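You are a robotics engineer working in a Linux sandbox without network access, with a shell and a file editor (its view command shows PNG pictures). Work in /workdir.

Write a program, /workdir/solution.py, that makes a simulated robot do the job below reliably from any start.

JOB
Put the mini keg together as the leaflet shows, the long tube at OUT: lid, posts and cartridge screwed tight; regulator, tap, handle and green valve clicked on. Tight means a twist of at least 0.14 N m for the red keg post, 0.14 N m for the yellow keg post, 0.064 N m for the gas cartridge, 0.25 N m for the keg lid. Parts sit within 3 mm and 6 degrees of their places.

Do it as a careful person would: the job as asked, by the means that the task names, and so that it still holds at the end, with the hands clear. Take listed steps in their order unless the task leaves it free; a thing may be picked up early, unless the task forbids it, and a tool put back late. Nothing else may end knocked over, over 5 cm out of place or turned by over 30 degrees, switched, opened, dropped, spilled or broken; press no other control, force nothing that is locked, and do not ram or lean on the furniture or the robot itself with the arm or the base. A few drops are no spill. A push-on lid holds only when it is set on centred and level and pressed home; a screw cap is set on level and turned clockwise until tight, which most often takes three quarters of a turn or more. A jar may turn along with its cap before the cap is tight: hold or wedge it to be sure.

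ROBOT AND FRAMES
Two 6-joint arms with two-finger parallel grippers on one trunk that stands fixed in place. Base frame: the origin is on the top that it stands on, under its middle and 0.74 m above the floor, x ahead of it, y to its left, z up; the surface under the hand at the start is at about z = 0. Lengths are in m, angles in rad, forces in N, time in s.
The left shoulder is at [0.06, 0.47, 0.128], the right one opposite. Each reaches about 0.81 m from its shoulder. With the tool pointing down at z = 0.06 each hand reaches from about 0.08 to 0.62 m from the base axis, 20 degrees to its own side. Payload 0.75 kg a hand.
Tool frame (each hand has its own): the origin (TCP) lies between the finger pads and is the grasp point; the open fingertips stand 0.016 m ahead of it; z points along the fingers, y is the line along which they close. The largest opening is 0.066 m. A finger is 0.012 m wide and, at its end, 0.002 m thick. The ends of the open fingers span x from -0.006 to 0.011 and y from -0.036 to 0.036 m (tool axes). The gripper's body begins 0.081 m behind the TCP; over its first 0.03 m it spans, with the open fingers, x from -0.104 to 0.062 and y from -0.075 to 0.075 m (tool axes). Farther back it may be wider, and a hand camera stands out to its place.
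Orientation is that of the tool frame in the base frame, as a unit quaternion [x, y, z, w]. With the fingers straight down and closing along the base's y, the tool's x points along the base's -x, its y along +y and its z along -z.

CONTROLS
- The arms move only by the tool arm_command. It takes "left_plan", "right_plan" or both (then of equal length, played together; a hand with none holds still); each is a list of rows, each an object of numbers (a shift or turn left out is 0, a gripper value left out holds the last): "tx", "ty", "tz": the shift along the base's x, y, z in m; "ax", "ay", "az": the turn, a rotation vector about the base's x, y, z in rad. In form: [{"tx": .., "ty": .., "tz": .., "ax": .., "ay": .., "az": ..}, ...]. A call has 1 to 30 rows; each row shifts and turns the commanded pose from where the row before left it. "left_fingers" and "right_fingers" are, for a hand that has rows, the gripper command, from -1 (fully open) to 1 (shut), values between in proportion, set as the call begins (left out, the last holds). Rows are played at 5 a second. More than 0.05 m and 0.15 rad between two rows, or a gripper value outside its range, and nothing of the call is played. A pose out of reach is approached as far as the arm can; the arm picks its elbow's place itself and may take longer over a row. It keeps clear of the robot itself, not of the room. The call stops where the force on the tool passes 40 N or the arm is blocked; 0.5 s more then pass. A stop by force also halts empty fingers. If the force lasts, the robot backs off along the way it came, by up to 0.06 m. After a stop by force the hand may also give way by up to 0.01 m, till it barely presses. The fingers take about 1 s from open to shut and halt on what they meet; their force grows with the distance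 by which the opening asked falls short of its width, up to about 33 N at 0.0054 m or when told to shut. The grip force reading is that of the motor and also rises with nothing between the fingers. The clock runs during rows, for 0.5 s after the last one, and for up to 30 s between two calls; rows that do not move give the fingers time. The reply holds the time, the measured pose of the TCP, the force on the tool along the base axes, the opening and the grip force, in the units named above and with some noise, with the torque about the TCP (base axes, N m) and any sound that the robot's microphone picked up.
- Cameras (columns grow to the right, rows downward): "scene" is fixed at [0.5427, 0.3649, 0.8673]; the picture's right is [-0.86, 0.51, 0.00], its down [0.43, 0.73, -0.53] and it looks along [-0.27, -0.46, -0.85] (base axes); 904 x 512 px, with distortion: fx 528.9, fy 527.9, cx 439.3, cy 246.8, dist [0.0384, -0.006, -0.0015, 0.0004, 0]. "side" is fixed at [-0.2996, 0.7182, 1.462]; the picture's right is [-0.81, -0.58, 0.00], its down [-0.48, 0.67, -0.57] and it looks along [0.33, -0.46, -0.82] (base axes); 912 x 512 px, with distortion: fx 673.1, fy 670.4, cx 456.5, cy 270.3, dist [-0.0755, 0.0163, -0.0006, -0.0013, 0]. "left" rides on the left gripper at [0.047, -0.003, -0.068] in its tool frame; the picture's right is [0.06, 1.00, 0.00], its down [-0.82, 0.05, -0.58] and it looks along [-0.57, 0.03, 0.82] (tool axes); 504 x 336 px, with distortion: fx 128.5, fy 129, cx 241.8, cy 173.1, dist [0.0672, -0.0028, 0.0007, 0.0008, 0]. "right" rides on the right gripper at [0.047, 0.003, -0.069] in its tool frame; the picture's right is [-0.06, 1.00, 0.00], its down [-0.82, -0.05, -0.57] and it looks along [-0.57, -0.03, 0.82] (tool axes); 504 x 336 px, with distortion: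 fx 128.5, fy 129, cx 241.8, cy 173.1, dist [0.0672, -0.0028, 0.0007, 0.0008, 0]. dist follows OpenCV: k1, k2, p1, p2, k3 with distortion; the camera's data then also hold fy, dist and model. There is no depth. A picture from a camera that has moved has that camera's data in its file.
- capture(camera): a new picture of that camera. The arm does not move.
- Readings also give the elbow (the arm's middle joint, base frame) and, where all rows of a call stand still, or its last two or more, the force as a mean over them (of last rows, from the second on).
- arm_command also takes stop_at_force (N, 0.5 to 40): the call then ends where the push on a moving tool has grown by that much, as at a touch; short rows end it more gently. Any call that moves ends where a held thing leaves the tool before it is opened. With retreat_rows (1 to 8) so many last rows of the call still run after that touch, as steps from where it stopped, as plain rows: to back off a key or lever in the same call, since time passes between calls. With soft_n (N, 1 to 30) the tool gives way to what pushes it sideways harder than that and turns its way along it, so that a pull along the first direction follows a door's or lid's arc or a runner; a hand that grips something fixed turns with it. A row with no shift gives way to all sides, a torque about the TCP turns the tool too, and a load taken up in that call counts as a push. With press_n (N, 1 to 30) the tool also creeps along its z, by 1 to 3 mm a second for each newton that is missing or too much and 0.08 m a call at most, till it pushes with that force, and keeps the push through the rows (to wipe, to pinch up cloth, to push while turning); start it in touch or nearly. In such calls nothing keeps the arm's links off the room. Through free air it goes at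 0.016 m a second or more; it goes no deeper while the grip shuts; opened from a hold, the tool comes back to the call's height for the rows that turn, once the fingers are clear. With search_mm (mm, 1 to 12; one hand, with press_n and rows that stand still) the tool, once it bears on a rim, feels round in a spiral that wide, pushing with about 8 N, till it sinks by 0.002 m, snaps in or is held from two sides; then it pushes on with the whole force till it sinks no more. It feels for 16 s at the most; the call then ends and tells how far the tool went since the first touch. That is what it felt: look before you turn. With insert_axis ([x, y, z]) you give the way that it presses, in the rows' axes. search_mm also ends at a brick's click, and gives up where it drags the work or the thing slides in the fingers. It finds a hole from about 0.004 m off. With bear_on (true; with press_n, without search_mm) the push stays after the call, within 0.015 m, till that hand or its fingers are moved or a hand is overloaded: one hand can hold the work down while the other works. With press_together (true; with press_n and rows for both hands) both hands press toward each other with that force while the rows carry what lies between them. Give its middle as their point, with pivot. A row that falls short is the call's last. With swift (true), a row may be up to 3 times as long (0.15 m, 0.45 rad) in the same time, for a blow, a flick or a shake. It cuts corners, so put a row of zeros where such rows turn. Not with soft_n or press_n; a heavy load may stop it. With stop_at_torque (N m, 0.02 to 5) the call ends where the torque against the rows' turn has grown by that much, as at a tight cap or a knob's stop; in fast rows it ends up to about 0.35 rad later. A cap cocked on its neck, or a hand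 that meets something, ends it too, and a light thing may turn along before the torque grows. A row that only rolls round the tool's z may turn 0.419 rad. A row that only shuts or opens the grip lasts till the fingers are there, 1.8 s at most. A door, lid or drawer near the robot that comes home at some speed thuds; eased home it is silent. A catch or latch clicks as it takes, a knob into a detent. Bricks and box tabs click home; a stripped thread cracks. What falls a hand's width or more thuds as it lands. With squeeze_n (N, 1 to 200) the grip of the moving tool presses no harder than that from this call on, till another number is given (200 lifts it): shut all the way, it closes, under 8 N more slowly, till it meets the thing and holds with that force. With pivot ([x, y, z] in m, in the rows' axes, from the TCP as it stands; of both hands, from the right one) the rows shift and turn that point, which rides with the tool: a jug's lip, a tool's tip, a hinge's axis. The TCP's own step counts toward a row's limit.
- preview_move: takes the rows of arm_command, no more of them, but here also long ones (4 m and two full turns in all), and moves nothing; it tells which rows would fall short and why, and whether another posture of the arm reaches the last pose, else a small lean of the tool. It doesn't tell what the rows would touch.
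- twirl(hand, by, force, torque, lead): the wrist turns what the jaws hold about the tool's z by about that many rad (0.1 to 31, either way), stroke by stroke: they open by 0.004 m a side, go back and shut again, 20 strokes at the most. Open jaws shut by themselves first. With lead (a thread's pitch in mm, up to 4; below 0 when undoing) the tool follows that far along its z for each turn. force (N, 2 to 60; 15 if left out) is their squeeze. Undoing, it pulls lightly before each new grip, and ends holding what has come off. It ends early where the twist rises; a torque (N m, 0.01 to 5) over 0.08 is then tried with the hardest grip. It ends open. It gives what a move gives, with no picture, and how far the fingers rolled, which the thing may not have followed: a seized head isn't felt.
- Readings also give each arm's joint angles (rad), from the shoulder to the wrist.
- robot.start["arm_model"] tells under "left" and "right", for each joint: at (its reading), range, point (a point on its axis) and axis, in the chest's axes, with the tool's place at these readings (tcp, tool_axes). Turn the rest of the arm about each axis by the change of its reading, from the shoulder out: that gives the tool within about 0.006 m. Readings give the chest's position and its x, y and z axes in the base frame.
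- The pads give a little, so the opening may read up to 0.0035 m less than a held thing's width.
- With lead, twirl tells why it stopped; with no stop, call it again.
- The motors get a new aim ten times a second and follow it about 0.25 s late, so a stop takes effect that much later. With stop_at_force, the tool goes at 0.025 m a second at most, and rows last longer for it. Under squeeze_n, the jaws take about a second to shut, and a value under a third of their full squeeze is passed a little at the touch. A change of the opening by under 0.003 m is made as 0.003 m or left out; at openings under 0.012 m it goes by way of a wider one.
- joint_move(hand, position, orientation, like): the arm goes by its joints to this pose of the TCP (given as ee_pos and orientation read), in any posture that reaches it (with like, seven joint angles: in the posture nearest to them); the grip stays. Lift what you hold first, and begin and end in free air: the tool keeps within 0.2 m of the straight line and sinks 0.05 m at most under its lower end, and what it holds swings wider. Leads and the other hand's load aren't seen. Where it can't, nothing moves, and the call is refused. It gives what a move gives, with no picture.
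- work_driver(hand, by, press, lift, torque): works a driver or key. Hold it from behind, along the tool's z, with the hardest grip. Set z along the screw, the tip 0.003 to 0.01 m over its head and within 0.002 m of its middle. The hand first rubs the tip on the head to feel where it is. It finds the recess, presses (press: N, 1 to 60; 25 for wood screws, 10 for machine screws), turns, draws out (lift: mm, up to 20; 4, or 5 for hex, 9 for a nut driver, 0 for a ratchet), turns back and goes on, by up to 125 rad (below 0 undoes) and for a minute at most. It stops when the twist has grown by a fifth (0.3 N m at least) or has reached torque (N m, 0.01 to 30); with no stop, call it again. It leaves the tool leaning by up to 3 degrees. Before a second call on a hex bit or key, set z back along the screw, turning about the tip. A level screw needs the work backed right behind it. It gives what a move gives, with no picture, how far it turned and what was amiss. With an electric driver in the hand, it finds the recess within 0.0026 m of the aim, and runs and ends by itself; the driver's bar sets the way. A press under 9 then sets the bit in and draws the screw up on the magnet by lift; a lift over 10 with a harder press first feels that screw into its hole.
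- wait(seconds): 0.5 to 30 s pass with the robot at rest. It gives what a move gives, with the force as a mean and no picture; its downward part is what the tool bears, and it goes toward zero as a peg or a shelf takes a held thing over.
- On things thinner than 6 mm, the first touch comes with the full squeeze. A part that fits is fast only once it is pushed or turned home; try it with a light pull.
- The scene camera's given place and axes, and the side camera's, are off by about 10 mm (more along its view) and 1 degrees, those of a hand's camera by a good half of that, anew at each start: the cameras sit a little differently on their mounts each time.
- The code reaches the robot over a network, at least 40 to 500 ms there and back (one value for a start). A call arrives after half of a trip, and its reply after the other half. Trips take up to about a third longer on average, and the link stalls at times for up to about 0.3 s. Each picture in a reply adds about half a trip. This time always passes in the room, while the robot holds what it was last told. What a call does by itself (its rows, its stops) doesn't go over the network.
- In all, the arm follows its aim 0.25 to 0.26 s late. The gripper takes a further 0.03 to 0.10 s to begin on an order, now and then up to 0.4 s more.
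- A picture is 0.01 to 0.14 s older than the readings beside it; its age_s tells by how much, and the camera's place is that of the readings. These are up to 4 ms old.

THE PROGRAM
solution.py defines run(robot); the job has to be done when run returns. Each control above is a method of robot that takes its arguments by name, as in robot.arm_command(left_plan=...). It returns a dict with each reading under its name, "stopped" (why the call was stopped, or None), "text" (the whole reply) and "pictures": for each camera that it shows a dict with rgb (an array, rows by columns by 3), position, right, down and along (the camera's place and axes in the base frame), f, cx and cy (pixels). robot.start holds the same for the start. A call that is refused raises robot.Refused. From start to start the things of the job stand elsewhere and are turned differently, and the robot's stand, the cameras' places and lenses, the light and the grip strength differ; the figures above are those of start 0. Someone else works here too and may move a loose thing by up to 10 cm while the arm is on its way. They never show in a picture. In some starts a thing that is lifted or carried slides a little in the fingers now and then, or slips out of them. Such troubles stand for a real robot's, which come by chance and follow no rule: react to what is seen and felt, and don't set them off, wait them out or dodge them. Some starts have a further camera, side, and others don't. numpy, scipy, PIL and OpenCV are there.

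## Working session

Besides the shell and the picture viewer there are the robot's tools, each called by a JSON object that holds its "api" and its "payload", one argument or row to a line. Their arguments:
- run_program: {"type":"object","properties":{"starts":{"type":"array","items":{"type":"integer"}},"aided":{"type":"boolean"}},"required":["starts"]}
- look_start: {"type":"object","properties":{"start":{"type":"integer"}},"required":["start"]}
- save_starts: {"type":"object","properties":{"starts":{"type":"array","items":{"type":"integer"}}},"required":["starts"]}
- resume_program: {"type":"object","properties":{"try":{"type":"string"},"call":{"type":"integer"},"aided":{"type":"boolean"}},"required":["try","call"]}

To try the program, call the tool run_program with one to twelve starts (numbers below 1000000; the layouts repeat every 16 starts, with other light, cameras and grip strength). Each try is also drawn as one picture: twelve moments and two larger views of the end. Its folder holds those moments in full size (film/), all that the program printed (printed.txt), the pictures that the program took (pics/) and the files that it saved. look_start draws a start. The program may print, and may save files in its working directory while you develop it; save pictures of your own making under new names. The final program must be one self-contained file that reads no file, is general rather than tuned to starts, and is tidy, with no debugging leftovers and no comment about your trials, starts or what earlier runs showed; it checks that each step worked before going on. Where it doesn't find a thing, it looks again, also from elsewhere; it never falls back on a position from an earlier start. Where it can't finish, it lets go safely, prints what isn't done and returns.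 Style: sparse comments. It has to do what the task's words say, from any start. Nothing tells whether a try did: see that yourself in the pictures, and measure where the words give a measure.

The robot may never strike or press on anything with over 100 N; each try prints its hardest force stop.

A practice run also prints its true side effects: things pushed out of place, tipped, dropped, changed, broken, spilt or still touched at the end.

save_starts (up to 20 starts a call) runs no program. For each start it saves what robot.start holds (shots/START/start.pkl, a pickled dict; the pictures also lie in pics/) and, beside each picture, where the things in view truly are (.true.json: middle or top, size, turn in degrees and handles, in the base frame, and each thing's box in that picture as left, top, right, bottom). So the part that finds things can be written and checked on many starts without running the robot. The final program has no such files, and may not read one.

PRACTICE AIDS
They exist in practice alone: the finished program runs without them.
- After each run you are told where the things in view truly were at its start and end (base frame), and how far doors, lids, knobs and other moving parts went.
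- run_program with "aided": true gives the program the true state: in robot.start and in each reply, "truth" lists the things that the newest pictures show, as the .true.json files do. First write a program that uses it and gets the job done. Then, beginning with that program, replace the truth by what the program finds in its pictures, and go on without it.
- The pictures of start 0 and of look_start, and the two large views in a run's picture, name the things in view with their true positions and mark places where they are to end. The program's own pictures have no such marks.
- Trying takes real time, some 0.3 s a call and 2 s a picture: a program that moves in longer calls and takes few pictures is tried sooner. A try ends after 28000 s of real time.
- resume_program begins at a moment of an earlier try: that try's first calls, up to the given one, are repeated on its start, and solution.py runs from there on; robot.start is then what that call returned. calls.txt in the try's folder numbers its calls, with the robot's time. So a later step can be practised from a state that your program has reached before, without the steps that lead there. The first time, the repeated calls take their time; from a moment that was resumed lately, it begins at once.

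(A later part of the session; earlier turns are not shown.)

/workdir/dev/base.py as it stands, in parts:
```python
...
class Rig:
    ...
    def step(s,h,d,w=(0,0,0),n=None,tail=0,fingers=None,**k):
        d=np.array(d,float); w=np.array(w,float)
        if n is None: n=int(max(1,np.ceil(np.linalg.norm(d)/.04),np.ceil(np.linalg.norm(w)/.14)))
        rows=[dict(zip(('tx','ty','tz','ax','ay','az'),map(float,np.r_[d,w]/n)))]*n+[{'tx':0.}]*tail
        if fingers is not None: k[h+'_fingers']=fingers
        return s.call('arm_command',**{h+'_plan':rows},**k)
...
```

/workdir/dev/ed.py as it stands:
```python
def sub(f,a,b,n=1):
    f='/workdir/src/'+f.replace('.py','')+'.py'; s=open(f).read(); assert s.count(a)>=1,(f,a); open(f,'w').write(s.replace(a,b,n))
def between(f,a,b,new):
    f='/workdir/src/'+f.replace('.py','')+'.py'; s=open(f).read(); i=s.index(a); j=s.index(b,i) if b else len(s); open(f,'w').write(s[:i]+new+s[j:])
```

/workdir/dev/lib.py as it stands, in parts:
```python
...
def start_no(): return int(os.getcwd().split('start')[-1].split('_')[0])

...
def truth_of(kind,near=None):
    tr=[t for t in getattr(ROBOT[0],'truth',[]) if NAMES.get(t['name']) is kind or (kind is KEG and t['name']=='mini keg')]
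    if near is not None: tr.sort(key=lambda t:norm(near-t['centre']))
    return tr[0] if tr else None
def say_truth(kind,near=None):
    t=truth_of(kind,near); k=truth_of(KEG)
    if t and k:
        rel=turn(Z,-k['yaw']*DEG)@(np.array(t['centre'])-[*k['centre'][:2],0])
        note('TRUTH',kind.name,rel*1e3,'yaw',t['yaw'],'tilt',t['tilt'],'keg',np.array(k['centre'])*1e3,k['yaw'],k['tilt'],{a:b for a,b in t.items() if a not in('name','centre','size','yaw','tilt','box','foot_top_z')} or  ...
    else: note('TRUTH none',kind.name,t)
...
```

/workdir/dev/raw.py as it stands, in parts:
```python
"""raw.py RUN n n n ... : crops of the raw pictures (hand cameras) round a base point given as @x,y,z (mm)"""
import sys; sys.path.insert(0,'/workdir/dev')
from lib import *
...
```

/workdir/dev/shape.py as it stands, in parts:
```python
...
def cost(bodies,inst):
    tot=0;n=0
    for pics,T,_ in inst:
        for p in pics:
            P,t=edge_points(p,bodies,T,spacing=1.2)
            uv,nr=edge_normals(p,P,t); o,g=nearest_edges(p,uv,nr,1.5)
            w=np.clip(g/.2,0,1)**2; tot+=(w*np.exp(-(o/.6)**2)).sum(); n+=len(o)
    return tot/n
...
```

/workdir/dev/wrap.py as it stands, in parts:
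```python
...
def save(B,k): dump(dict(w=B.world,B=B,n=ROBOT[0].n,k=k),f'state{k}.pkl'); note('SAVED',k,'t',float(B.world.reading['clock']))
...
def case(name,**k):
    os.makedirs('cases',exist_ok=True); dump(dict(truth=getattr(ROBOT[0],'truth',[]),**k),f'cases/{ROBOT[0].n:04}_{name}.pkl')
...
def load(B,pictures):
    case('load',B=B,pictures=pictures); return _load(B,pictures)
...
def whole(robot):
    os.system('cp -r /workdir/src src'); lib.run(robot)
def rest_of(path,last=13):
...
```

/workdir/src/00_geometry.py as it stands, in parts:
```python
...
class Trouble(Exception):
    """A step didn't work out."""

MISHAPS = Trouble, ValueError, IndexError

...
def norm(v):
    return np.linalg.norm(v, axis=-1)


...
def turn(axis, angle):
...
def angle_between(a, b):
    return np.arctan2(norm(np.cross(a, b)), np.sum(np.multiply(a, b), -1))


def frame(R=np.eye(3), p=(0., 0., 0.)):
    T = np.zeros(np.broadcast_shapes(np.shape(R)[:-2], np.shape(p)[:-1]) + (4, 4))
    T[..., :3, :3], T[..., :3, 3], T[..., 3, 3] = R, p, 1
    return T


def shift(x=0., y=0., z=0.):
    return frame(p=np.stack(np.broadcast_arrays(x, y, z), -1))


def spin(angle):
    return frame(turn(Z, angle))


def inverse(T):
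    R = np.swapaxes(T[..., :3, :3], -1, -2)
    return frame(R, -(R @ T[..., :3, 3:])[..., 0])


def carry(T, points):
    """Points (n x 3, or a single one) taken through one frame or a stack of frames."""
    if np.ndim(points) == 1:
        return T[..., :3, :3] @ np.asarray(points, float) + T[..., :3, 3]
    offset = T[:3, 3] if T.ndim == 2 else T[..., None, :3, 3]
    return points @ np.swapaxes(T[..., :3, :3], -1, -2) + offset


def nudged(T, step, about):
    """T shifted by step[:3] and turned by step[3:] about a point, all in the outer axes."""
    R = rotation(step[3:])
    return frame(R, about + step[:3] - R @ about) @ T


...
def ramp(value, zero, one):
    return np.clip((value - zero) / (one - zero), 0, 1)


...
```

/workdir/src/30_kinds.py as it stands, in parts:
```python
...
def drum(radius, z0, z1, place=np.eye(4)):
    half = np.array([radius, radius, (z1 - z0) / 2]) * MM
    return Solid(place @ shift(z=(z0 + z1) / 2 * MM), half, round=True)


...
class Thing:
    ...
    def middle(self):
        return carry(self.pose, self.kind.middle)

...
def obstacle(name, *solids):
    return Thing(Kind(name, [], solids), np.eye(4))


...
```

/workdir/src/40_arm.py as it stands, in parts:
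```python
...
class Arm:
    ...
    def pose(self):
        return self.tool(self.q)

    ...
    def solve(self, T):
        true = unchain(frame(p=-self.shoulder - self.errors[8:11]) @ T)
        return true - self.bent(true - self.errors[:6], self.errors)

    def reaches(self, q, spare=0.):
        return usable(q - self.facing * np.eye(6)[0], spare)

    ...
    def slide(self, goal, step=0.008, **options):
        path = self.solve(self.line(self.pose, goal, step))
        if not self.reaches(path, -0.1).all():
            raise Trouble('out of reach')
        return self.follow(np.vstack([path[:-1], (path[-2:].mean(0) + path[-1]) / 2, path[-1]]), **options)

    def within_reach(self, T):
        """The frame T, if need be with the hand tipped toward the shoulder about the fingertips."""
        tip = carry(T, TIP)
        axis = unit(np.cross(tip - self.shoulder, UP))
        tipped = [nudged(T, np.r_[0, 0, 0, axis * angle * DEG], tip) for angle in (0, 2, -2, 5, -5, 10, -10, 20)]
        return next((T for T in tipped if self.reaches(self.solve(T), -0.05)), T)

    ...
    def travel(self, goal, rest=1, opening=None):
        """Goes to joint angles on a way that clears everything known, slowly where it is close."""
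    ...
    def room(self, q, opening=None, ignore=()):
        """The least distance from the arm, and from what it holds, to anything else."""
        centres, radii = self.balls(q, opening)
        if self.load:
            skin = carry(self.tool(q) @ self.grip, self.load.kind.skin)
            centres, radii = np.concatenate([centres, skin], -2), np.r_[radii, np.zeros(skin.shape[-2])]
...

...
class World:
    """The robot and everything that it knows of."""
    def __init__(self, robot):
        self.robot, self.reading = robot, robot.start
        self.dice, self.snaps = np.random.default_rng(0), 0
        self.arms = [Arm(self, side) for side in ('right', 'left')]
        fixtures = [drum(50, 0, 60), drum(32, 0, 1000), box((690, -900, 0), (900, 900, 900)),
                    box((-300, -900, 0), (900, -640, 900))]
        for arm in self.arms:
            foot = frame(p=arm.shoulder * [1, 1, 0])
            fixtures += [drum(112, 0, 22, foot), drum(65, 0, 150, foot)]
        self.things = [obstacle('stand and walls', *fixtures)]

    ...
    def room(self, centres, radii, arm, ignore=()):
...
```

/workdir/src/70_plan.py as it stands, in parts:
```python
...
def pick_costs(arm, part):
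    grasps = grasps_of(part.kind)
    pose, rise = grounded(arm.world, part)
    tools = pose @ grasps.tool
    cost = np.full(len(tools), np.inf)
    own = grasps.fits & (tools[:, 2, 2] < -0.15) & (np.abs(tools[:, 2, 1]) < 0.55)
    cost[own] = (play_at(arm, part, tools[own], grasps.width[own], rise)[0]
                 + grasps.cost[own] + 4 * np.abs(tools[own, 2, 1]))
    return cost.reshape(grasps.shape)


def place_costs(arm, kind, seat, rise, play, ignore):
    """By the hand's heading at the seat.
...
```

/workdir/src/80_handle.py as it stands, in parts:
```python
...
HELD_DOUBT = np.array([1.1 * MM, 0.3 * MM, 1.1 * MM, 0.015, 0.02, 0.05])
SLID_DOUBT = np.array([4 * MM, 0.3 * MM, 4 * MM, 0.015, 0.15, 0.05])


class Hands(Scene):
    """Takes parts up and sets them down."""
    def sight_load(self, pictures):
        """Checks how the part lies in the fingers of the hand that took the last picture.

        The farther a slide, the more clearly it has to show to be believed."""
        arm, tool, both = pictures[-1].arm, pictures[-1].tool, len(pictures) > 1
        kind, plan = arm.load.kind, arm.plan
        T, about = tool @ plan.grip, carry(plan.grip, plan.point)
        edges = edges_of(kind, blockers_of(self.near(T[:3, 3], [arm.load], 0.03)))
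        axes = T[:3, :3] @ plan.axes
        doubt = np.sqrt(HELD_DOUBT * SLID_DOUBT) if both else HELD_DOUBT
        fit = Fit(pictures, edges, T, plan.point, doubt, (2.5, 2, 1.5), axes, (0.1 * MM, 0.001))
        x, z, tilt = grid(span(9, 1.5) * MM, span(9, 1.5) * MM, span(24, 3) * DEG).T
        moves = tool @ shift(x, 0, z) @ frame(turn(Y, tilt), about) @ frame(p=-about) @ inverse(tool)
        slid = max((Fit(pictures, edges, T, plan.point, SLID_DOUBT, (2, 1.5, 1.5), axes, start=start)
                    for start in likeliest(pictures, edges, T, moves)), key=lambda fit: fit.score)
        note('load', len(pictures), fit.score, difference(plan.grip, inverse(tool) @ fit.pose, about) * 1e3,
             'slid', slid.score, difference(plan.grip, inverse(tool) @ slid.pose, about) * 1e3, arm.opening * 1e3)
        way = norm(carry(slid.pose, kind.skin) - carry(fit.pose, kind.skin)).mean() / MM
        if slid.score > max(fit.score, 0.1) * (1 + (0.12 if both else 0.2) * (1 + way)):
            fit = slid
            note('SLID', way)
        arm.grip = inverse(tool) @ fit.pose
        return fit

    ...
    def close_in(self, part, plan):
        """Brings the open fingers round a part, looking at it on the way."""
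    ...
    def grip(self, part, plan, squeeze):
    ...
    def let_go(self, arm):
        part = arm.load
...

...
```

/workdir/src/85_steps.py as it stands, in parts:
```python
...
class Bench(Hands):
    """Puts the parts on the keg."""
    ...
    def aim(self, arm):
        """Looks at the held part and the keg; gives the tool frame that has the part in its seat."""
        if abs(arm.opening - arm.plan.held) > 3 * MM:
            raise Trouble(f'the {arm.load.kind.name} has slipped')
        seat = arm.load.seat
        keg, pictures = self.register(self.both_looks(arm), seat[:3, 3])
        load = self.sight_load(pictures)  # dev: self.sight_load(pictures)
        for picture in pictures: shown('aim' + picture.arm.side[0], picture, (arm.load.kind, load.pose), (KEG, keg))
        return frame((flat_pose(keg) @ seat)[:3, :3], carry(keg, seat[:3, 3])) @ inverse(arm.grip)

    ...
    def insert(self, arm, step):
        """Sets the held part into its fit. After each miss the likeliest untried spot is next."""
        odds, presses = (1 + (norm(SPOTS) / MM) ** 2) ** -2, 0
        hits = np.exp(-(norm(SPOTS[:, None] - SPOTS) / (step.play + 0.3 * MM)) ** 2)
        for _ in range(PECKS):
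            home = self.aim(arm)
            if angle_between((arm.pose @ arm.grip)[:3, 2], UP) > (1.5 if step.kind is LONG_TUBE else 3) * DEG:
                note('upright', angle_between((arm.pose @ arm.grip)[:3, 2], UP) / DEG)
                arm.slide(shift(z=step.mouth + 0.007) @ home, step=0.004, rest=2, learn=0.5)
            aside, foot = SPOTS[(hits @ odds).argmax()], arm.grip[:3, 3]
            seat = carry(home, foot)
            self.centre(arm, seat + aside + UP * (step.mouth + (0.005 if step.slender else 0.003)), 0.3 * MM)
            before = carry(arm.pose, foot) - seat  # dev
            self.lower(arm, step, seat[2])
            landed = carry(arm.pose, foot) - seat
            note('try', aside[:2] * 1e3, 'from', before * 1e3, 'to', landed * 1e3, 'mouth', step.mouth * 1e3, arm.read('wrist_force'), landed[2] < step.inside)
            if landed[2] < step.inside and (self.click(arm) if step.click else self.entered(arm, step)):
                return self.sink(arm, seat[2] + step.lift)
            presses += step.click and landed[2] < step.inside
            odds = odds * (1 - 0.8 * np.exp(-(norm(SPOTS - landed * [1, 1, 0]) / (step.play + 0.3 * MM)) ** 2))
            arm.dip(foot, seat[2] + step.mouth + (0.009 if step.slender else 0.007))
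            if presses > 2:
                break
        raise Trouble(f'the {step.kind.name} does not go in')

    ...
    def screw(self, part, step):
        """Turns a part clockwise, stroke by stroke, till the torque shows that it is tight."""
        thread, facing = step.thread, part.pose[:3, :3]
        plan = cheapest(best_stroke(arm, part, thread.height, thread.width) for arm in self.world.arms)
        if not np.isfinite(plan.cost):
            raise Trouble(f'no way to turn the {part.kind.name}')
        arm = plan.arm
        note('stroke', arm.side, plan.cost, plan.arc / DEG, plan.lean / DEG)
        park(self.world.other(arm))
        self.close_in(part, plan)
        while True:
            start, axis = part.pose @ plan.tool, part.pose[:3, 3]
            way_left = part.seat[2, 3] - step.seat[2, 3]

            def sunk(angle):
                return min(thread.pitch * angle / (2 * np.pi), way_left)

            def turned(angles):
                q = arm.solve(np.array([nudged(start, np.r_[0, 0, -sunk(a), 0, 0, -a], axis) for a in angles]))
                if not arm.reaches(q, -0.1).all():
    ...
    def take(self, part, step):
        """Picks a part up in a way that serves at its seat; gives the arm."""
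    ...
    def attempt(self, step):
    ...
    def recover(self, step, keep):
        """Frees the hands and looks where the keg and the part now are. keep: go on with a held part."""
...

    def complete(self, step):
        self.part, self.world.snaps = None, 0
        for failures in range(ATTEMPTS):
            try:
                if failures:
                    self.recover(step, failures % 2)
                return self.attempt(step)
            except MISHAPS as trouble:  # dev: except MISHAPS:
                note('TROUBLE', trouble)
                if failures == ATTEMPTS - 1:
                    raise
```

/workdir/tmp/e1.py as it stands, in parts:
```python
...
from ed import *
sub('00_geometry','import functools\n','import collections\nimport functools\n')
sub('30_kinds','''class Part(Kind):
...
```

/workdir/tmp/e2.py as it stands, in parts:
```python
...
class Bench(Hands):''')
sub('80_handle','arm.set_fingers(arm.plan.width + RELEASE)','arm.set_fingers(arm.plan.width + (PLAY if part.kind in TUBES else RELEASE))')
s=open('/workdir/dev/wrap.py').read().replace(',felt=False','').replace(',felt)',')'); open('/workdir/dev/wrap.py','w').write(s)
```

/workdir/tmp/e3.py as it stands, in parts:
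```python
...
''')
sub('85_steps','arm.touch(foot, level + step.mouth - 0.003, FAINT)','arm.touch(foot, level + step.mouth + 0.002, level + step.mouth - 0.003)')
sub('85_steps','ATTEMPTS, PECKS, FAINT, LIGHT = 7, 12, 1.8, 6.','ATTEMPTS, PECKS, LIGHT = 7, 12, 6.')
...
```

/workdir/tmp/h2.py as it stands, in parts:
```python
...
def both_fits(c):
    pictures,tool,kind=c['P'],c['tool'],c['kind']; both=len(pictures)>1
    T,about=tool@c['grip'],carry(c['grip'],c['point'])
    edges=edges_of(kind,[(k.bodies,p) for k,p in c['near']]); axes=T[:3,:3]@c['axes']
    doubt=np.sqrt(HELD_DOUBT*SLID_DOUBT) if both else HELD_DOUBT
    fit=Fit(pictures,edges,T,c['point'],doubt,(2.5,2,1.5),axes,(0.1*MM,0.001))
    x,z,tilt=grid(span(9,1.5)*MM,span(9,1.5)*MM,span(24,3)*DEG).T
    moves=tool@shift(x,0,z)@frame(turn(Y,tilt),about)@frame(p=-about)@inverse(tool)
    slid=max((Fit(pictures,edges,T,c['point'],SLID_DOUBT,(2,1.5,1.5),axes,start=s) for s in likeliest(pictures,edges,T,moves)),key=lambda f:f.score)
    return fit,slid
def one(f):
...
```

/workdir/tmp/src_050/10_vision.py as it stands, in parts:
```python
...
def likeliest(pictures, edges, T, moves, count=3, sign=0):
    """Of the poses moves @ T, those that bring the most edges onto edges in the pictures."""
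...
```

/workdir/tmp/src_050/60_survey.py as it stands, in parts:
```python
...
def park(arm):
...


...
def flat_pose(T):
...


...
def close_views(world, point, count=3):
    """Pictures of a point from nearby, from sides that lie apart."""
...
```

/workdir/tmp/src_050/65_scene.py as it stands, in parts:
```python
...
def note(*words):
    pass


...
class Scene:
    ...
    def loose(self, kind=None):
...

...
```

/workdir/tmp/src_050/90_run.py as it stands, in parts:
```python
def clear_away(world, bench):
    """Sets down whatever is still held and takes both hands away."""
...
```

```bash
cd /workdir && cat > tmp/h3.py <<'EOF'
import pickle,numpy as np
R=pickle.load(open('/workdir/tmp/h2.pkl','rb')); n=np.linalg.norm
for kind in dict.fromkeys(r['kind'] for r in R):
    A=[r for r in R if r['kind']==kind]
    same=[r for r in A if r['way']<.6]
    bias=np.median([r['err'][0][2] for r in A if r['way']<1])
    for r in A: r['e']=[n(e-[0,0,bias]) for e in r['err']]; r['dt']=[abs(t-r['tilt']) for t in r['t']]
    print(kind,len(A),'bias z %.1f'%bias,'same: err %.1f dt %.1f'%(np.mean([r['e'][0] for r in same]),np.mean([r['dt'][0] for r in same])),'scores',np.percentile([max(r['s']) for r in A],[0,5,25,50]).round(2))
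    for lo,hi in((0,1),(1,1.08),(1.08,1.16),(1.16,1.3),(1.3,1.6),(1.6,99)):
        B=[r for r in A if r['way']>=.6 and lo<=r['s'][1]/max(r['s'][0],.1)<hi]
        if B: print('   ratio',lo,'n',len(B),'way %.1f'%np.mean([r['way'] for r in B]),'err %.1f -> %.1f'%tuple(np.mean([r['e'] for r in B],0)),'dt %.1f -> %.1f'%tuple(np.mean([r['dt'] for r in B],0)),'worse>1.5:',sum(r['e'][1]>r['e'][0]+1.5 for r in B),'better>1.5:',sum(r['e'][1]<r['e'][0]-1.5 for r in B))
EOF
python tmp/h3.py
```

```text
gasket 31 bias z 0.9 same: err 0.7 dt 0.5 scores [0.46 0.52 0.55 0.58]
   ratio 1 n 1 way 1.1 err 0.9 -> 0.8 dt 0.3 -> 3.7 worse>1.5: 0 better>1.5: 0
   ratio 1.08 n 1 way 2.8 err 0.9 -> 0.8 dt 4.5 -> 6.4 worse>1.5: 0 better>1.5: 0
   ratio 1.16 n 1 way 2.1 err 0.7 -> 1.4 dt 1.3 -> 6.7 worse>1.5: 0 better>1.5: 0
lid 33 bias z 1.4 same: err 0.6 dt 1.2 scores [0.38 0.43 0.46 0.48]
   ratio 0 n 1 way 2.0 err 0.9 -> 2.1 dt 1.3 -> 2.5 worse>1.5: 0 better>1.5: 0
   ratio 1 n 4 way 1.5 err 0.8 -> 1.3 dt 1.1 -> 1.5 worse>1.5: 0 better>1.5: 0
   ratio 1.08 n 2 way 0.9 err 0.7 -> 0.5 dt 1.0 -> 0.4 worse>1.5: 0 better>1.5: 0
   ratio 1.16 n 2 way 0.7 err 0.4 -> 0.3 dt 0.5 -> 2.2 worse>1.5: 0 better>1.5: 0
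   ratio 1.3 n 1 way 1.1 err 0.8 -> 1.0 dt 1.0 -> 0.4 worse>1.5: 0 better>1.5: 0
green valve 22 bias z 2.5 same: err 1.9 dt 0.8 scores [0.39 0.48 0.53 0.56]
   ratio 0 n 1 way 2.0 err 0.9 -> 1.5 dt 0.6 -> 0.7 worse>1.5: 0 better>1.5: 0
   ratio 1 n 1 way 0.8 err 1.3 -> 1.1 dt 2.1 -> 6.6 worse>1.5: 0 better>1.5: 0
   ratio 1.08 n 1 way 4.3 err 1.8 -> 2.6 dt 0.4 -> 4.3 worse>1.5: 0 better>1.5: 0
   ratio 1.16 n 3 way 3.1 err 1.3 -> 4.3 dt 2.2 -> 0.4 worse>1.5: 3 better>1.5: 0
   ratio 1.3 n 1 way 3.8 err 3.9 -> 0.9 dt 0.4 -> 4.1 worse>1.5: 0 better>1.5: 1
   ratio 1.6 n 2 way 3.7 err 3.4 -> 0.8 dt 1.3 -> 4.8 worse>1.5: 0 better>1.5: 1
short tube 58 bias z 1.5 same: err 1.6 dt 1.0 scores [0.2  0.29 0.41 0.47]
   ratio 0 n 6 way 2.3 err 1.5 -> 2.7 dt 0.8 -> 10.3 worse>1.5: 3 better>1.5: 0
   ratio 1 n 5 way 3.8 err 1.3 -> 4.5 dt 0.7 -> 5.8 worse>1.5: 3 better>1.5: 0
   ratio 1.08 n 8 way 5.0 err 2.3 -> 5.1 dt 3.6 -> 8.8 worse>1.5: 4 better>1.5: 0
   ratio 1.16 n 3 way 5.5 err 3.5 -> 3.1 dt 3.4 -> 5.8 worse>1.5: 1 better>1.5: 1
   ratio 1.3 n 5 way 6.5 err 6.6 -> 5.2 dt 10.6 -> 5.4 worse>1.5: 1 better>1.5: 2
   ratio 1.6 n 25 way 6.9 err 9.6 -> 2.7 dt 14.7 -> 2.6 worse>1.5: 1 better>1.5: 24
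long tube 56 bias z -0.3 same: err 2.1 dt 0.6 scores [0.35 0.43 0.56 0.62]
   ratio 0 n 8 way 2.7 err 2.7 -> 4.8 dt 0.7 -> 1.4 worse>1.5: 3 better>1.5: 0
   ratio 1 n 18 way 2.2 err 1.9 -> 3.2 dt 0.8 -> 1.2 worse>1.5: 5 better>1.5: 0
   ratio 1.08 n 5 way 2.6 err 2.5 -> 4.6 dt 0.6 -> 2.4 worse>1.5: 3 better>1.5: 0
   ratio 1.16 n 3 way 5.6 err 3.3 -> 5.0 dt 0.9 -> 2.1 worse>1.5: 2 better>1.5: 0
   ratio 1.3 n 7 way 4.7 err 4.1 -> 6.9 dt 2.3 -> 3.3 worse>1.5: 3 better>1.5: 2
   ratio 1.6 n 3 way 3.1 err 4.9 -> 2.7 dt 1.3 -> 0.4 worse>1.5: 0 better>1.5: 2
poppet 75 bias z 2.5 same: err 1.3 dt 1.0 scores [0.23 0.3  0.37 0.41]
   ratio 0 n 14 way 5.4 err 0.9 -> 5.7 dt 0.8 -> 7.1 worse>1.5: 14 better>1.5: 0
   ratio 1 n 10 way 4.7 err 1.4 -> 5.1 dt 0.6 -> 4.9 worse>1.5: 6 better>1.5: 0
   ratio 1.08 n 13 way 5.2 err 1.4 -> 4.9 dt 1.0 -> 4.6 worse>1.5: 10 better>1.5: 0
   ratio 1.16 n 11 way 5.5 err 1.5 -> 5.1 dt 1.0 -> 3.9 worse>1.5: 9 better>1.5: 0
   ratio 1.3 n 9 way 4.7 err 1.1 -> 5.0 dt 2.2 -> 5.7 worse>1.5: 8 better>1.5: 0
red post 46 bias z 1.7 same: err 1.1 dt 2.0 scores [0.44 0.5  0.58 0.62]
   ratio 1 n 4 way 0.8 err 1.2 -> 1.2 dt 1.5 -> 3.1 worse>1.5: 0 better>1.5: 0
   ratio 1.08 n 1 way 1.0 err 3.0 -> 3.2 dt 0.5 -> 4.0 worse>1.5: 0 better>1.5: 0
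   ratio 1.16 n 3 way 1.5 err 1.9 -> 1.2 dt 1.4 -> 1.7 worse>1.5: 0 better>1.5: 0
yellow post 46 bias z 1.8 same: err 1.1 dt 1.2 scores [0.34 0.48 0.53 0.57]
   ratio 0 n 1 way 1.2 err 1.1 -> 1.9 dt 1.2 -> 1.9 worse>1.5: 0 better>1.5: 0
   ratio 1 n 8 way 1.3 err 1.0 -> 1.6 dt 1.1 -> 3.1 worse>1.5: 0 better>1.5: 0
   ratio 1.08 n 2 way 1.0 err 0.8 -> 1.0 dt 1.2 -> 1.8 worse>1.5: 0 better>1.5: 0
   ratio 1.6 n 4 way 3.6 err 2.4 -> 1.1 dt 11.5 -> 0.7 worse>1.5: 0 better>1.5: 3
regulator 18 bias z 1.2 same: err 3.6 dt 1.0 scores [0.37 0.38 0.41 0.42]
   ratio 1 n 3 way 1.8 err 4.4 -> 3.8 dt 0.6 -> 0.3 worse>1.5: 0 better>1.5: 0
   ratio 1.08 n 4 way 1.8 err 4.4 -> 4.2 dt 0.5 -> 0.5 worse>1.5: 0 better>1.5: 0
   ratio 1.16 n 2 way 1.9 err 3.6 -> 3.5 dt 0.7 -> 2.2 worse>1.5: 0 better>1.5: 0
   ratio 1.6 n 2 way 8.1 err 8.5 -> 3.5 dt 1.4 -> 1.7 worse>1.5: 0 better>1.5: 2
tap 100 bias z 1.9 same: err 16.4 dt 2.3 scores [0.16 0.18 0.22 0.4 ]
   ratio 1 n 16 way 1.5 err 16.4 -> 16.5 dt 2.4 -> 2.5 worse>1.5: 0 better>1.5: 0
   ratio 1.08 n 16 way 2.4 err 15.9 -> 16.5 dt 4.4 -> 2.5 worse>1.5: 0 better>1.5: 0
   ratio 1.16 n 13 way 3.7 err 16.1 -> 16.9 dt 5.6 -> 2.3 worse>1.5: 0 better>1.5: 0
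   ratio 1.3 n 11 way 5.9 err 17.3 -> 17.2 dt 20.6 -> 15.8 worse>1.5: 1 better>1.5: 2
   ratio 1.6 n 38 way 12.1 err 21.8 -> 18.8 dt 75.9 -> 66.2 worse>1.5: 0 better>1.5: 31
cartridge 50 bias z 1.1 same: err 1.2 dt 0.5 scores [0.47 0.48 0.53 0.55]
   ratio 1.08 n 5 way 2.9 err 3.8 -> 1.6 dt 1.2 -> 2.5 worse>1.5: 0 better>1.5: 3
   ratio 1.16 n 16 way 2.7 err 4.2 -> 2.0 dt 1.1 -> 1.8 worse>1.5: 0 better>1.5: 13
   ratio 1.3 n 4 way 2.8 err 4.5 -> 2.2 dt 1.1 -> 2.0 worse>1.5: 0 better>1.5: 4
   ratio 1.6 n 1 way 2.8 err 5.9 -> 3.5 dt 1.3 -> 0.4 worse>1.5: 0 better>1.5: 1
handle 27 bias z 1.4 same: err 1.0 dt 0.5 scores [0.15 0.16 0.48 0.58]
   ratio 1 n 1 way 0.9 err 0.7 -> 1.4 dt 1.2 -> 3.4 worse>1.5: 0 better>1.5: 0
   ratio 1.16 n 1 way 8.2 err 14.8 -> 8.0 dt 33.4 -> 27.2 worse>1.5: 0 better>1.5: 1
   ratio 1.3 n 5 way 5.6 err 10.2 -> 6.1 dt 24.1 -> 18.0 worse>1.5: 0 better>1.5: 4
   ratio 1.6 n 1 way 4.0 err 4.2 -> 0.7 dt 2.1 -> 0.2 worse>1.5: 0 better>1.5: 1
```

```bash
cd /workdir && cat > tmp/h4.py <<'EOF'
import pickle,numpy as np,sys
R=pickle.load(open('/workdir/tmp/h2.pkl','rb')); n=np.linalg.norm
for kind in sys.argv[1:]:
    last=None
    for r in R:
        if r['kind']==kind:
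            if r['name'][:6]!=last: last=r['name'][:6]; print('\n',kind,last,end=': '); c=0
            c+=1
            if c<12: print(f"{r['s'][0]*100:.0f}/{r['s'][1]*100:.0f} t{r['tilt']}:{r['t'][0]:.0f}/{r['t'][1]:.0f} w{r['way']:.0f}",end=' | ')
EOF
python tmp/h4.py tap handle poppet
```

```text
 tap 048_64: 41/41 t2:2/2 w0 | 41/44 t0:1/1 w1 | 41/43 t0:0/1 w1 | 41/43 t1:0/1 w1 | 
 tap 048_65: 35/39 t1:1/1 w1 | 43/46 t2:1/5 w2 | 
 tap 048_66: 15/27 t5:3/4 w5 | 15/30 t8:4/4 w6 | 14/29 t5:1/4 w6 | 
 tap 048_67: 7/21 t63:1/6 w8 | 6/23 t62:0/15 w12 | 8/23 t92:2/20 w16 | 9/21 t91:4/8 w13 | 11/22 t95:3/22 w16 | 8/21 t94:1/19 w15 | 10/24 t95:2/20 w16 | 11/23 t94:2/20 w16 | 12/20 t95:1/16 w6 | 11/21 t94:2/21 w15 | 10/22 t94:1/18 w16 | 
 tap 048_68: 35/44 t6:4/10 w4 | 36/46 t10:1/11 w5 | 40/48 t10:4/11 w4 | 35/45 t7:0/9 w5 | 34/45 t8:1/9 w5 | 35/45 t8:2/9 w5 | 33/44 t9:3/10 w5 | 36/47 t9:3/11 w5 | 36/44 t9:2/10 w3 | 36/49 t11:4/12 w5 | 36/48 t11:4/13 w5 | 
 tap 048_69: 34/35 t3:5/6 w1 | 31/33 t2:4/8 w1 | 39/38 t3:0/1 w0 | 48/48 t5:4/4 w0 | 43/46 t4:3/4 w1 | 
 tap 050_72: 25/28 t5:2/3 w1 | 23/31 t5:1/1 w5 | 18/31 t5:0/1 w3 | 21/38 t4:1/3 w3 | 29/44 t3:5/6 w4 | 25/46 t8:3/6 w2 | 
 tap 050_73: 45/47 t0:2/2 w2 | 39/46 t1:3/1 w2 | 40/44 t1:4/1 w2 | 42/45 t3:0/5 w2 | 41/42 t3:1/5 w2 | 45/46 t3:0/4 w2 | 
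 tap 050_75: 40/44 t1:1/3 w1 | 41/43 t2:0/4 w2 | 
 handle 048_64: 44/45 t1:2/4 w1 | 52/52 t3:3/3 w0 | 46/47 t3:1/1 w0 | 49/49 t3:2/2 w0 | 
 handle 048_65: 25/43 t3:1/3 w4 | 33/50 t0:6/0 w2 | 31/49 t1:5/1 w2 | 
 handle 048_66: 58/58 t1:0/0 w0 | 51/52 t1:1/1 w0 | 
 handle 048_67: 65/66 t1:1/1 w0 | 62/62 t0:0/0 w0 | 61/61 t2:2/2 w0 | 
 handle 048_68: 71/71 t1:1/1 w0 | 64/65 t0:0/0 w0 | 
 handle 048_69: 60/60 t1:0/0 w0 | 63/63 t1:0/0 w0 | 
 handle 050_72: 63/63 t0:1/1 w0 | 54/55 t0:1/1 w0 | 
 handle 050_73: 12/15 t35:2/8 w8 | 8/15 t33:2/9 w8 | 13/19 t36:3/13 w9 | 11/18 t49:3/6 w7 | 61/61 t3:3/3 w0 | 59/59 t0:0/0 w0 | 59/59 t3:3/3 w0 | 
 handle 050_75: 64/64 t0:1/1 w0 | 60/61 t1:0/0 w0 | 
 poppet 048_64: 47/47 t1:0/0 w0 | 38/38 t1:1/3 w8 | 35/37 t2:3/3 w3 | 39/40 t1:0/3 w2 | 35/41 t1:1/3 w3 | 36/51 t2:2/1 w6 | 
 poppet 048_65: 44/46 t1:0/4 w1 | 45/47 t1:2/3 w0 | 35/34 t2:4/10 w6 | 30/39 t4:3/4 w6 | 35/35 t1:1/12 w2 | 41/46 t2:2/4 w4 | 
 poppet 048_66: 34/42 t1:0/9 w9 | 35/27 t1:1/10 w3 | 27/32 t2:2/3 w5 | 31/40 t0:1/18 w7 | 47/47 t0:2/2 w0 | 52/52 t1:0/1 w0 | 
 poppet 048_67: 42/43 t1:0/0 w0 | 34/31 t1:0/3 w5 | 29/33 t2:1/11 w4 | 28/30 t1:1/5 w9 | 30/29 t2:1/23 w9 | 31/34 t4:3/9 w2 | 
 poppet 048_68: 51/54 t0:1/3 w0 | 41/45 t1:1/2 w5 | 32/41 t3:6/3 w6 | 43/44 t1:2/3 w0 | 40/45 t2:2/3 w5 | 27/37 t5:5/6 w5 | 
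 poppet 048_69: 45/48 t1:0/1 w0 | 37/35 t1:1/14 w5 | 38/43 t2:6/6 w6 | 44/44 t0:1/2 w0 | 41/43 t2:0/2 w4 | 35/41 t3:3/4 w5 | 
 poppet 050_71: 33/38 t1:1/11 w7 | 32/42 t1:1/3 w4 | 30/34 t6:1/8 w3 | 30/44 t15:1/2 w6 | 40/44 t1:0/1 w0 | 27/40 t1:1/1 w6 | 27/28 t3:2/1 w7 | 
 poppet 050_72: 41/39 t1:0/4 w8 | 38/29 t1:1/13 w4 | 42/32 t1:1/13 w4 | 36/42 t3:2/2 w5 | 
 poppet 050_73: 40/42 t2:1/2 w0 | 33/38 t2:1/16 w9 | 40/53 t4:2/13 w5 | 24/25 t1:1/7 w9 | 25/36 t2:1/9 w2 | 40/41 t5:8/8 w0 | 30/25 t5:3/5 w3 | 
 poppet 050_74: 59/59 t1:1/1 w0 | 49/50 t0:0/2 w0 | 45/47 t1:2/5 w0 | 40/36 t1:1/3 w8 | 39/44 t1:1/4 w6 | 32/37 t1:1/0 w8 | 38/48 t4:2/6 w4 | 
 poppet 050_75: 43/46 t1:1/19 w3 | 43/43 t2:1/0 w0 | 31/35 t1:1/4 w6 | 34/38 t6:6/2 w6 | 44/39 t0:2/1 w4 | 33/39 t2:1/3 w7 | 33/43 t4:4/9 w4 | 
 poppet 051_73: 50/50 t0:2/2 w0 | 48/48 t1:2/2 w0 | 37/51 t0:1/14 w3 | 23/19 t1:1/6 w3 | 31/37 t2:3/8 w3 | 37/28 t1:0/11 w5 | 39/36 t3:4/2 w10 | 
```

```bash
cd /workdir && cat > tmp/e4.py <<'EOF'
import sys; sys.path.insert(0,'/workdir/dev')
from ed import *
sub('00_geometry','''MISHAPS =''','''class BadGrip(Trouble):
    """The held part has to be put down and taken anew."""


MISHAPS =''')
sub('80_handle','''SLID_DOUBT = np.array([4 * MM, 0.3 * MM, 4 * MM, 0.015, 0.15, 0.05])
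''','''SLID_DOUBT = np.array([4 * MM, 0.3 * MM, 4 * MM, 0.015, 0.15, 0.05])
# Small and shiny parts are easily mistaken, so a slide of theirs has to fit that much better.
SLIDE_PROOF = {POPPET: 1.7, SHORT_TUBE: 1.35, LONG_TUBE: 1.4, VALVE: 1.3, GASKET: 1.3}
''')
sub('80_handle','''        """Checks how the part lies in the fingers of the hand that took the last picture.

        The farther a slide, the more clearly it has to show to be believed."""''','''        """Checks how the part lies in the fingers of the hand that took the last picture."""''')
sub('80_handle','''        slid = max((Fit(pictures, edges, T, plan.point, SLID_DOUBT, (2, 1.5, 1.5), axes, start=start)
                    for start in likeliest(pictures, edges, T, moves)), key=lambda fit: fit.score)
''','''        slid = max((Fit(pictures, edges, T, plan.point, SLID_DOUBT, (2, 1.5, 1.5), axes, start=start)
                    for start in (tool @ arm.grip, *likeliest(pictures, edges, T, moves))), key=lambda fit: fit.score)
''')
between('80_handle','        way = norm(carry(slid','        return fit','''        if slid.score > max(fit.score, 0.1) * SLIDE_PROOF.get(kind, 1.1) * (1 if both else 1.1):
            fit = slid
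            note('SLID')
        arm.grip, plan.seen = inverse(tool) @ fit.pose, fit.score
''')
sub('85_steps','''        if abs(arm.opening - arm.plan.held) > 3 * MM:
            raise Trouble(f'the {arm.load.kind.name} has slipped')
''','')
sub('85_steps','''        seat = arm.load.seat
        keg, pictures''','''        seat, plan = arm.load.seat, arm.plan
        keg, pictures''')
sub('85_steps','''        return frame((flat_pose(keg) @ seat)''','''        swing = angle_between(arm.grip[:3, 2], plan.grip[:3, 2])
        if abs(arm.opening - plan.held) > 3 * MM or plan.seen < 0.17 or swing > 28 * DEG:
            raise BadGrip(f'the {arm.load.kind.name} has slipped')
        return frame((flat_pose(keg) @ seat)''')
sub('85_steps','''        odds, presses = (1 + (norm(SPOTS) / MM) ** 2) ** -2, 0
''','''        odds, patience = (1 + (norm(SPOTS) / MM) ** 2) ** -2, PECKS
''')
sub('85_steps','        for _ in range(PECKS):\n','        while patience > 0:\n')
sub('85_steps','''            presses += step.click and landed[2] < step.inside
''','''            patience -= 4 if landed[2] < step.inside else 3 if arm.plan.seen < 0.26 else 1
''')
sub('85_steps','''            if presses > 2:
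                break
        raise Trouble(f'the {step.kind.name} does not go in')''','''        raise BadGrip(f'the {step.kind.name} does not go in')''')
between('85_steps','    def complete(self',None,'''    def complete(self, step):
        self.part, self.world.snaps, self.world.tried = None, 0, []
        keep = False
        for failures in range(ATTEMPTS):
            try:
                if failures:
                    self.recover(step, keep)
                return self.attempt(step)
            except MISHAPS as trouble:
                note('TROUBLE', trouble)
                keep = not keep and not isinstance(trouble, BadGrip)
                if failures == ATTEMPTS - 1:
                    raise
''')
sub('40_arm','self.dice, self.snaps = np.random.default_rng(0), 0','self.dice, self.snaps, self.tried = np.random.default_rng(0), 0, []')
sub('70_plan','''                 + grasps.cost[own] + 4 * np.abs(tools[own, 2, 1]))
''','''                 + grasps.cost[own] + 4 * np.abs(tools[own, 2, 1]))
    for failed in arm.world.tried:
        alike = ramp((tools[:, :3, :3] * failed[:3, :3]).sum((1, 2)), 2.3, 3)
        cost += 2 * alike * (norm(tools[:, :3, 3] - failed[:3, 3]) < 0.04)
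''')
sub('80_handle','''        self.close_in(part, plan)
        self.grip(part, plan, part.kind.squeeze)
''','''        self.world.tried.append(pose @ plan.tool)
        self.close_in(part, plan)
        self.grip(part, plan, part.kind.squeeze)
''')
EOF
python tmp/e4.py; cat dev/raw.py; ls runs/049_start71/pics | sed -n '1,4p'; ls runs/049_start71/pics | grep png | awk -F_ '$1>=500' | tr '\n' ' ' | cut -c1-1500; cat runs/049_start71/pics/$(ls runs/049_start71/pics | grep json | sed -n 200p) | cut -c1-600
```

```text
"""raw.py RUN n n n ... : crops of the raw pictures (hand cameras) round a base point given as @x,y,z (mm)"""
import sys; sys.path.insert(0,'/workdir/dev')
from lib import *
run=glob.glob('/workdir/runs/'+sys.argv[1]+'*')[0]; caps=[int(l.split()[0]) for l in open(run+'/calls.txt') if 'capture' in l]; fs=dict(zip(caps,sorted([f for f in glob.glob(run+'/pics/*.png') if not os.path.basename(f).startswith('000')],key=lambda f:int(os.path.basename(f).split('_')[0])))); ims=[]; at=None; R=0.04
for a in sys.argv[2:]:
    if a[0]=='@': v=[float(x) for x in a[1:].split(',')]; at=np.array(v[:3])*MM; R=v[3]*MM if len(v)>3 else R; continue
    f=fs[int(a)]; d=json.load(open(f[:-4]+'.json')); d['rgb']=cv2.imread(f)[...,::-1].copy()
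    d.setdefault('f',d.get('fx')); p=Picture(d); box=None
    if at is not None:
        c=p.project(at); r=max(R/norm(at-p.eye)*p.focal[0]*1.2,25); box=np.r_[c-r,c+r]
    ims.append(draw(p,(),320,box,a+os.path.basename(f)[3:-4]))
montage(ims,4)
000_left.json
000_left.png
000_right.json
000_right.png
508_right.png 509_left.png 516_right.png 517_left.png 523_left.png 525_left.png 532_left.png 535_right.png 536_left.png 538_right.png 539_left.png 549_right.png 550_left.png 554_right.png 555_left.png 563_left.png 567_right.png 569_right.png 571_right.png 573_right.png 575_right.png 577_right.png 579_right.png 581_right.png 584_right.png 591_right.png 594_left.png 595_right.png 597_left.png 598_right.png 607_left.png 608_right.png 621_left.png 622_right.png 626_left.png 627_right.png 630_right.png 632_right.png 634_right.png 636_right.png 638_right.png 640_right.png 642_right.png 644_right.png 646_right.png 648_right.png 650_right.png 652_left.png 654_left.png 656_left.png 658_left.png 660_left.png 663_left.png 665_left.png 667_left.png 670_right.png 672_right.png 674_right.png 678_right.png 679_right.png 681_right.png 683_right.png 685_right.png 687_right.png 689_right.png 692_right.png 694_right.png 696_right.png 698_right.png 700_right.png 702_left.png 704_left.png 706_left.png 708_left.png 710_left.png 712_left.png 714_left.png 717_right.png 719_right.png 722_right.png 724_right.png 726_right.png 728_right.png 732_right.png 733_right.png 735_right.png 737_right.png 739_right.png 741_right.png 743_right.png 745_right.png 747_right.png 749_right.png 751_right.png 753_right.png 756_left.png 758_left.png 760_left.png 762_left.png 764_left.png 766_left.png 768_left.png 770_left.png 773_right.png 775_right.png 777_right.png 779_right.png 781_right.png 783_right.png 787_right.pn
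{"position": [0.2204, 0.2582, 0.2661], "right": [-0.8776, 0.4796, 0.0021], "down": [0.4585, 0.8378, 0.2963], "along": [0.1403, 0.261, -0.9551], "f": 128.5, "cx": 241.8, "cy": 173.1, "fy": 129.0, "dist": [0.0672, -0.0028, 0.0007, 0.0008, 0], "model": "radial", "age_s": 0.113}
```

```bash
cd /workdir && cat > dev/drops.py <<'EOF'
"""drops steel parts on the deck and saves views of them"""
from wrap import *
import lib
def drop(B,k,angle,tilt):
    step=STEPS[k]; part=max(B.loose(step.kind),key=lambda p:p.middle[1]); part.seat=step.seat
    arm=B.take(part,step)
    spot=B.keg.pose@spin(angle*DEG)@shift(.052,0,.114+.006); T=frame((B.keg.pose@part.seat)[:3,:3],spot[:3,3])@inverse(arm.grip)
    way=B.keg.pose[:3,:3]@turn(Z,angle*DEG)@[1,0,0]
    opts=[nudged(T,np.r_[0,0,0,way*tilt*DEG*s],spot[:3,3]) for s in(1,-1,0)]
    T=next(t for t in opts if arm.reaches(arm.solve(t)) and arm.room(arm.solve(t))>0.001)
    arm.travel(arm.solve(arm.within_reach(shift(z=.03)@T)),2); arm.slide(T,step=.005,rest=2)
    B.let_go(arm); B.world.things.remove(part); park(arm)
    B.world.things.append(obstacle('tmp',drum(86,0,150,B.keg.pose))); tmp=B.world.things[-1]
    P=close_views(B.world,B.keg.middle+UP*.01); t=truth_of(step.kind,B.keg.middle); say_truth(step.kind,B.keg.middle)
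    B.world.things.remove(tmp)
    if t and t['centre'][2]>.1:
        case('deck',B=B,pictures=P,kind=step.kind,place=B.keg.middle+UP*.01)
        place=np.array(t['centre'])+[.006,-.005,0]
        P=close_views(B.world,place); case('deck',B=B,pictures=P,kind=step.kind,place=place)
@guarded
def run(robot):
    os.system('cp -r /workdir/src src')
    B=Bench(World(robot))
    for step in STEPS[:3]: B.complete(step)
    n=start_no()
    for k,angle,tilt in ((5,40+n%4*90+n%2*10,30),(3,(95 if n%4>1 else 275),12),(9,(275 if n%4>1 else 95),35))[:2+n%2]:
        try: drop(B,k,angle,tilt)
        except (Trouble,StopIteration) as e: note('FAILED',repr(e)); clear_away(B.world,B)
    clear_away(B.world,B); save(B,3); os.rename('state3.pkl','dropped.pkl')
EOF
cat > solution.py <<'EOF'
import sys; sys.path.insert(0,'/workdir/dev')
from drops import run
EOF
python -c "
import sys; sys.path.insert(0,'dev'); import drops"
```

```text
(no output)
```

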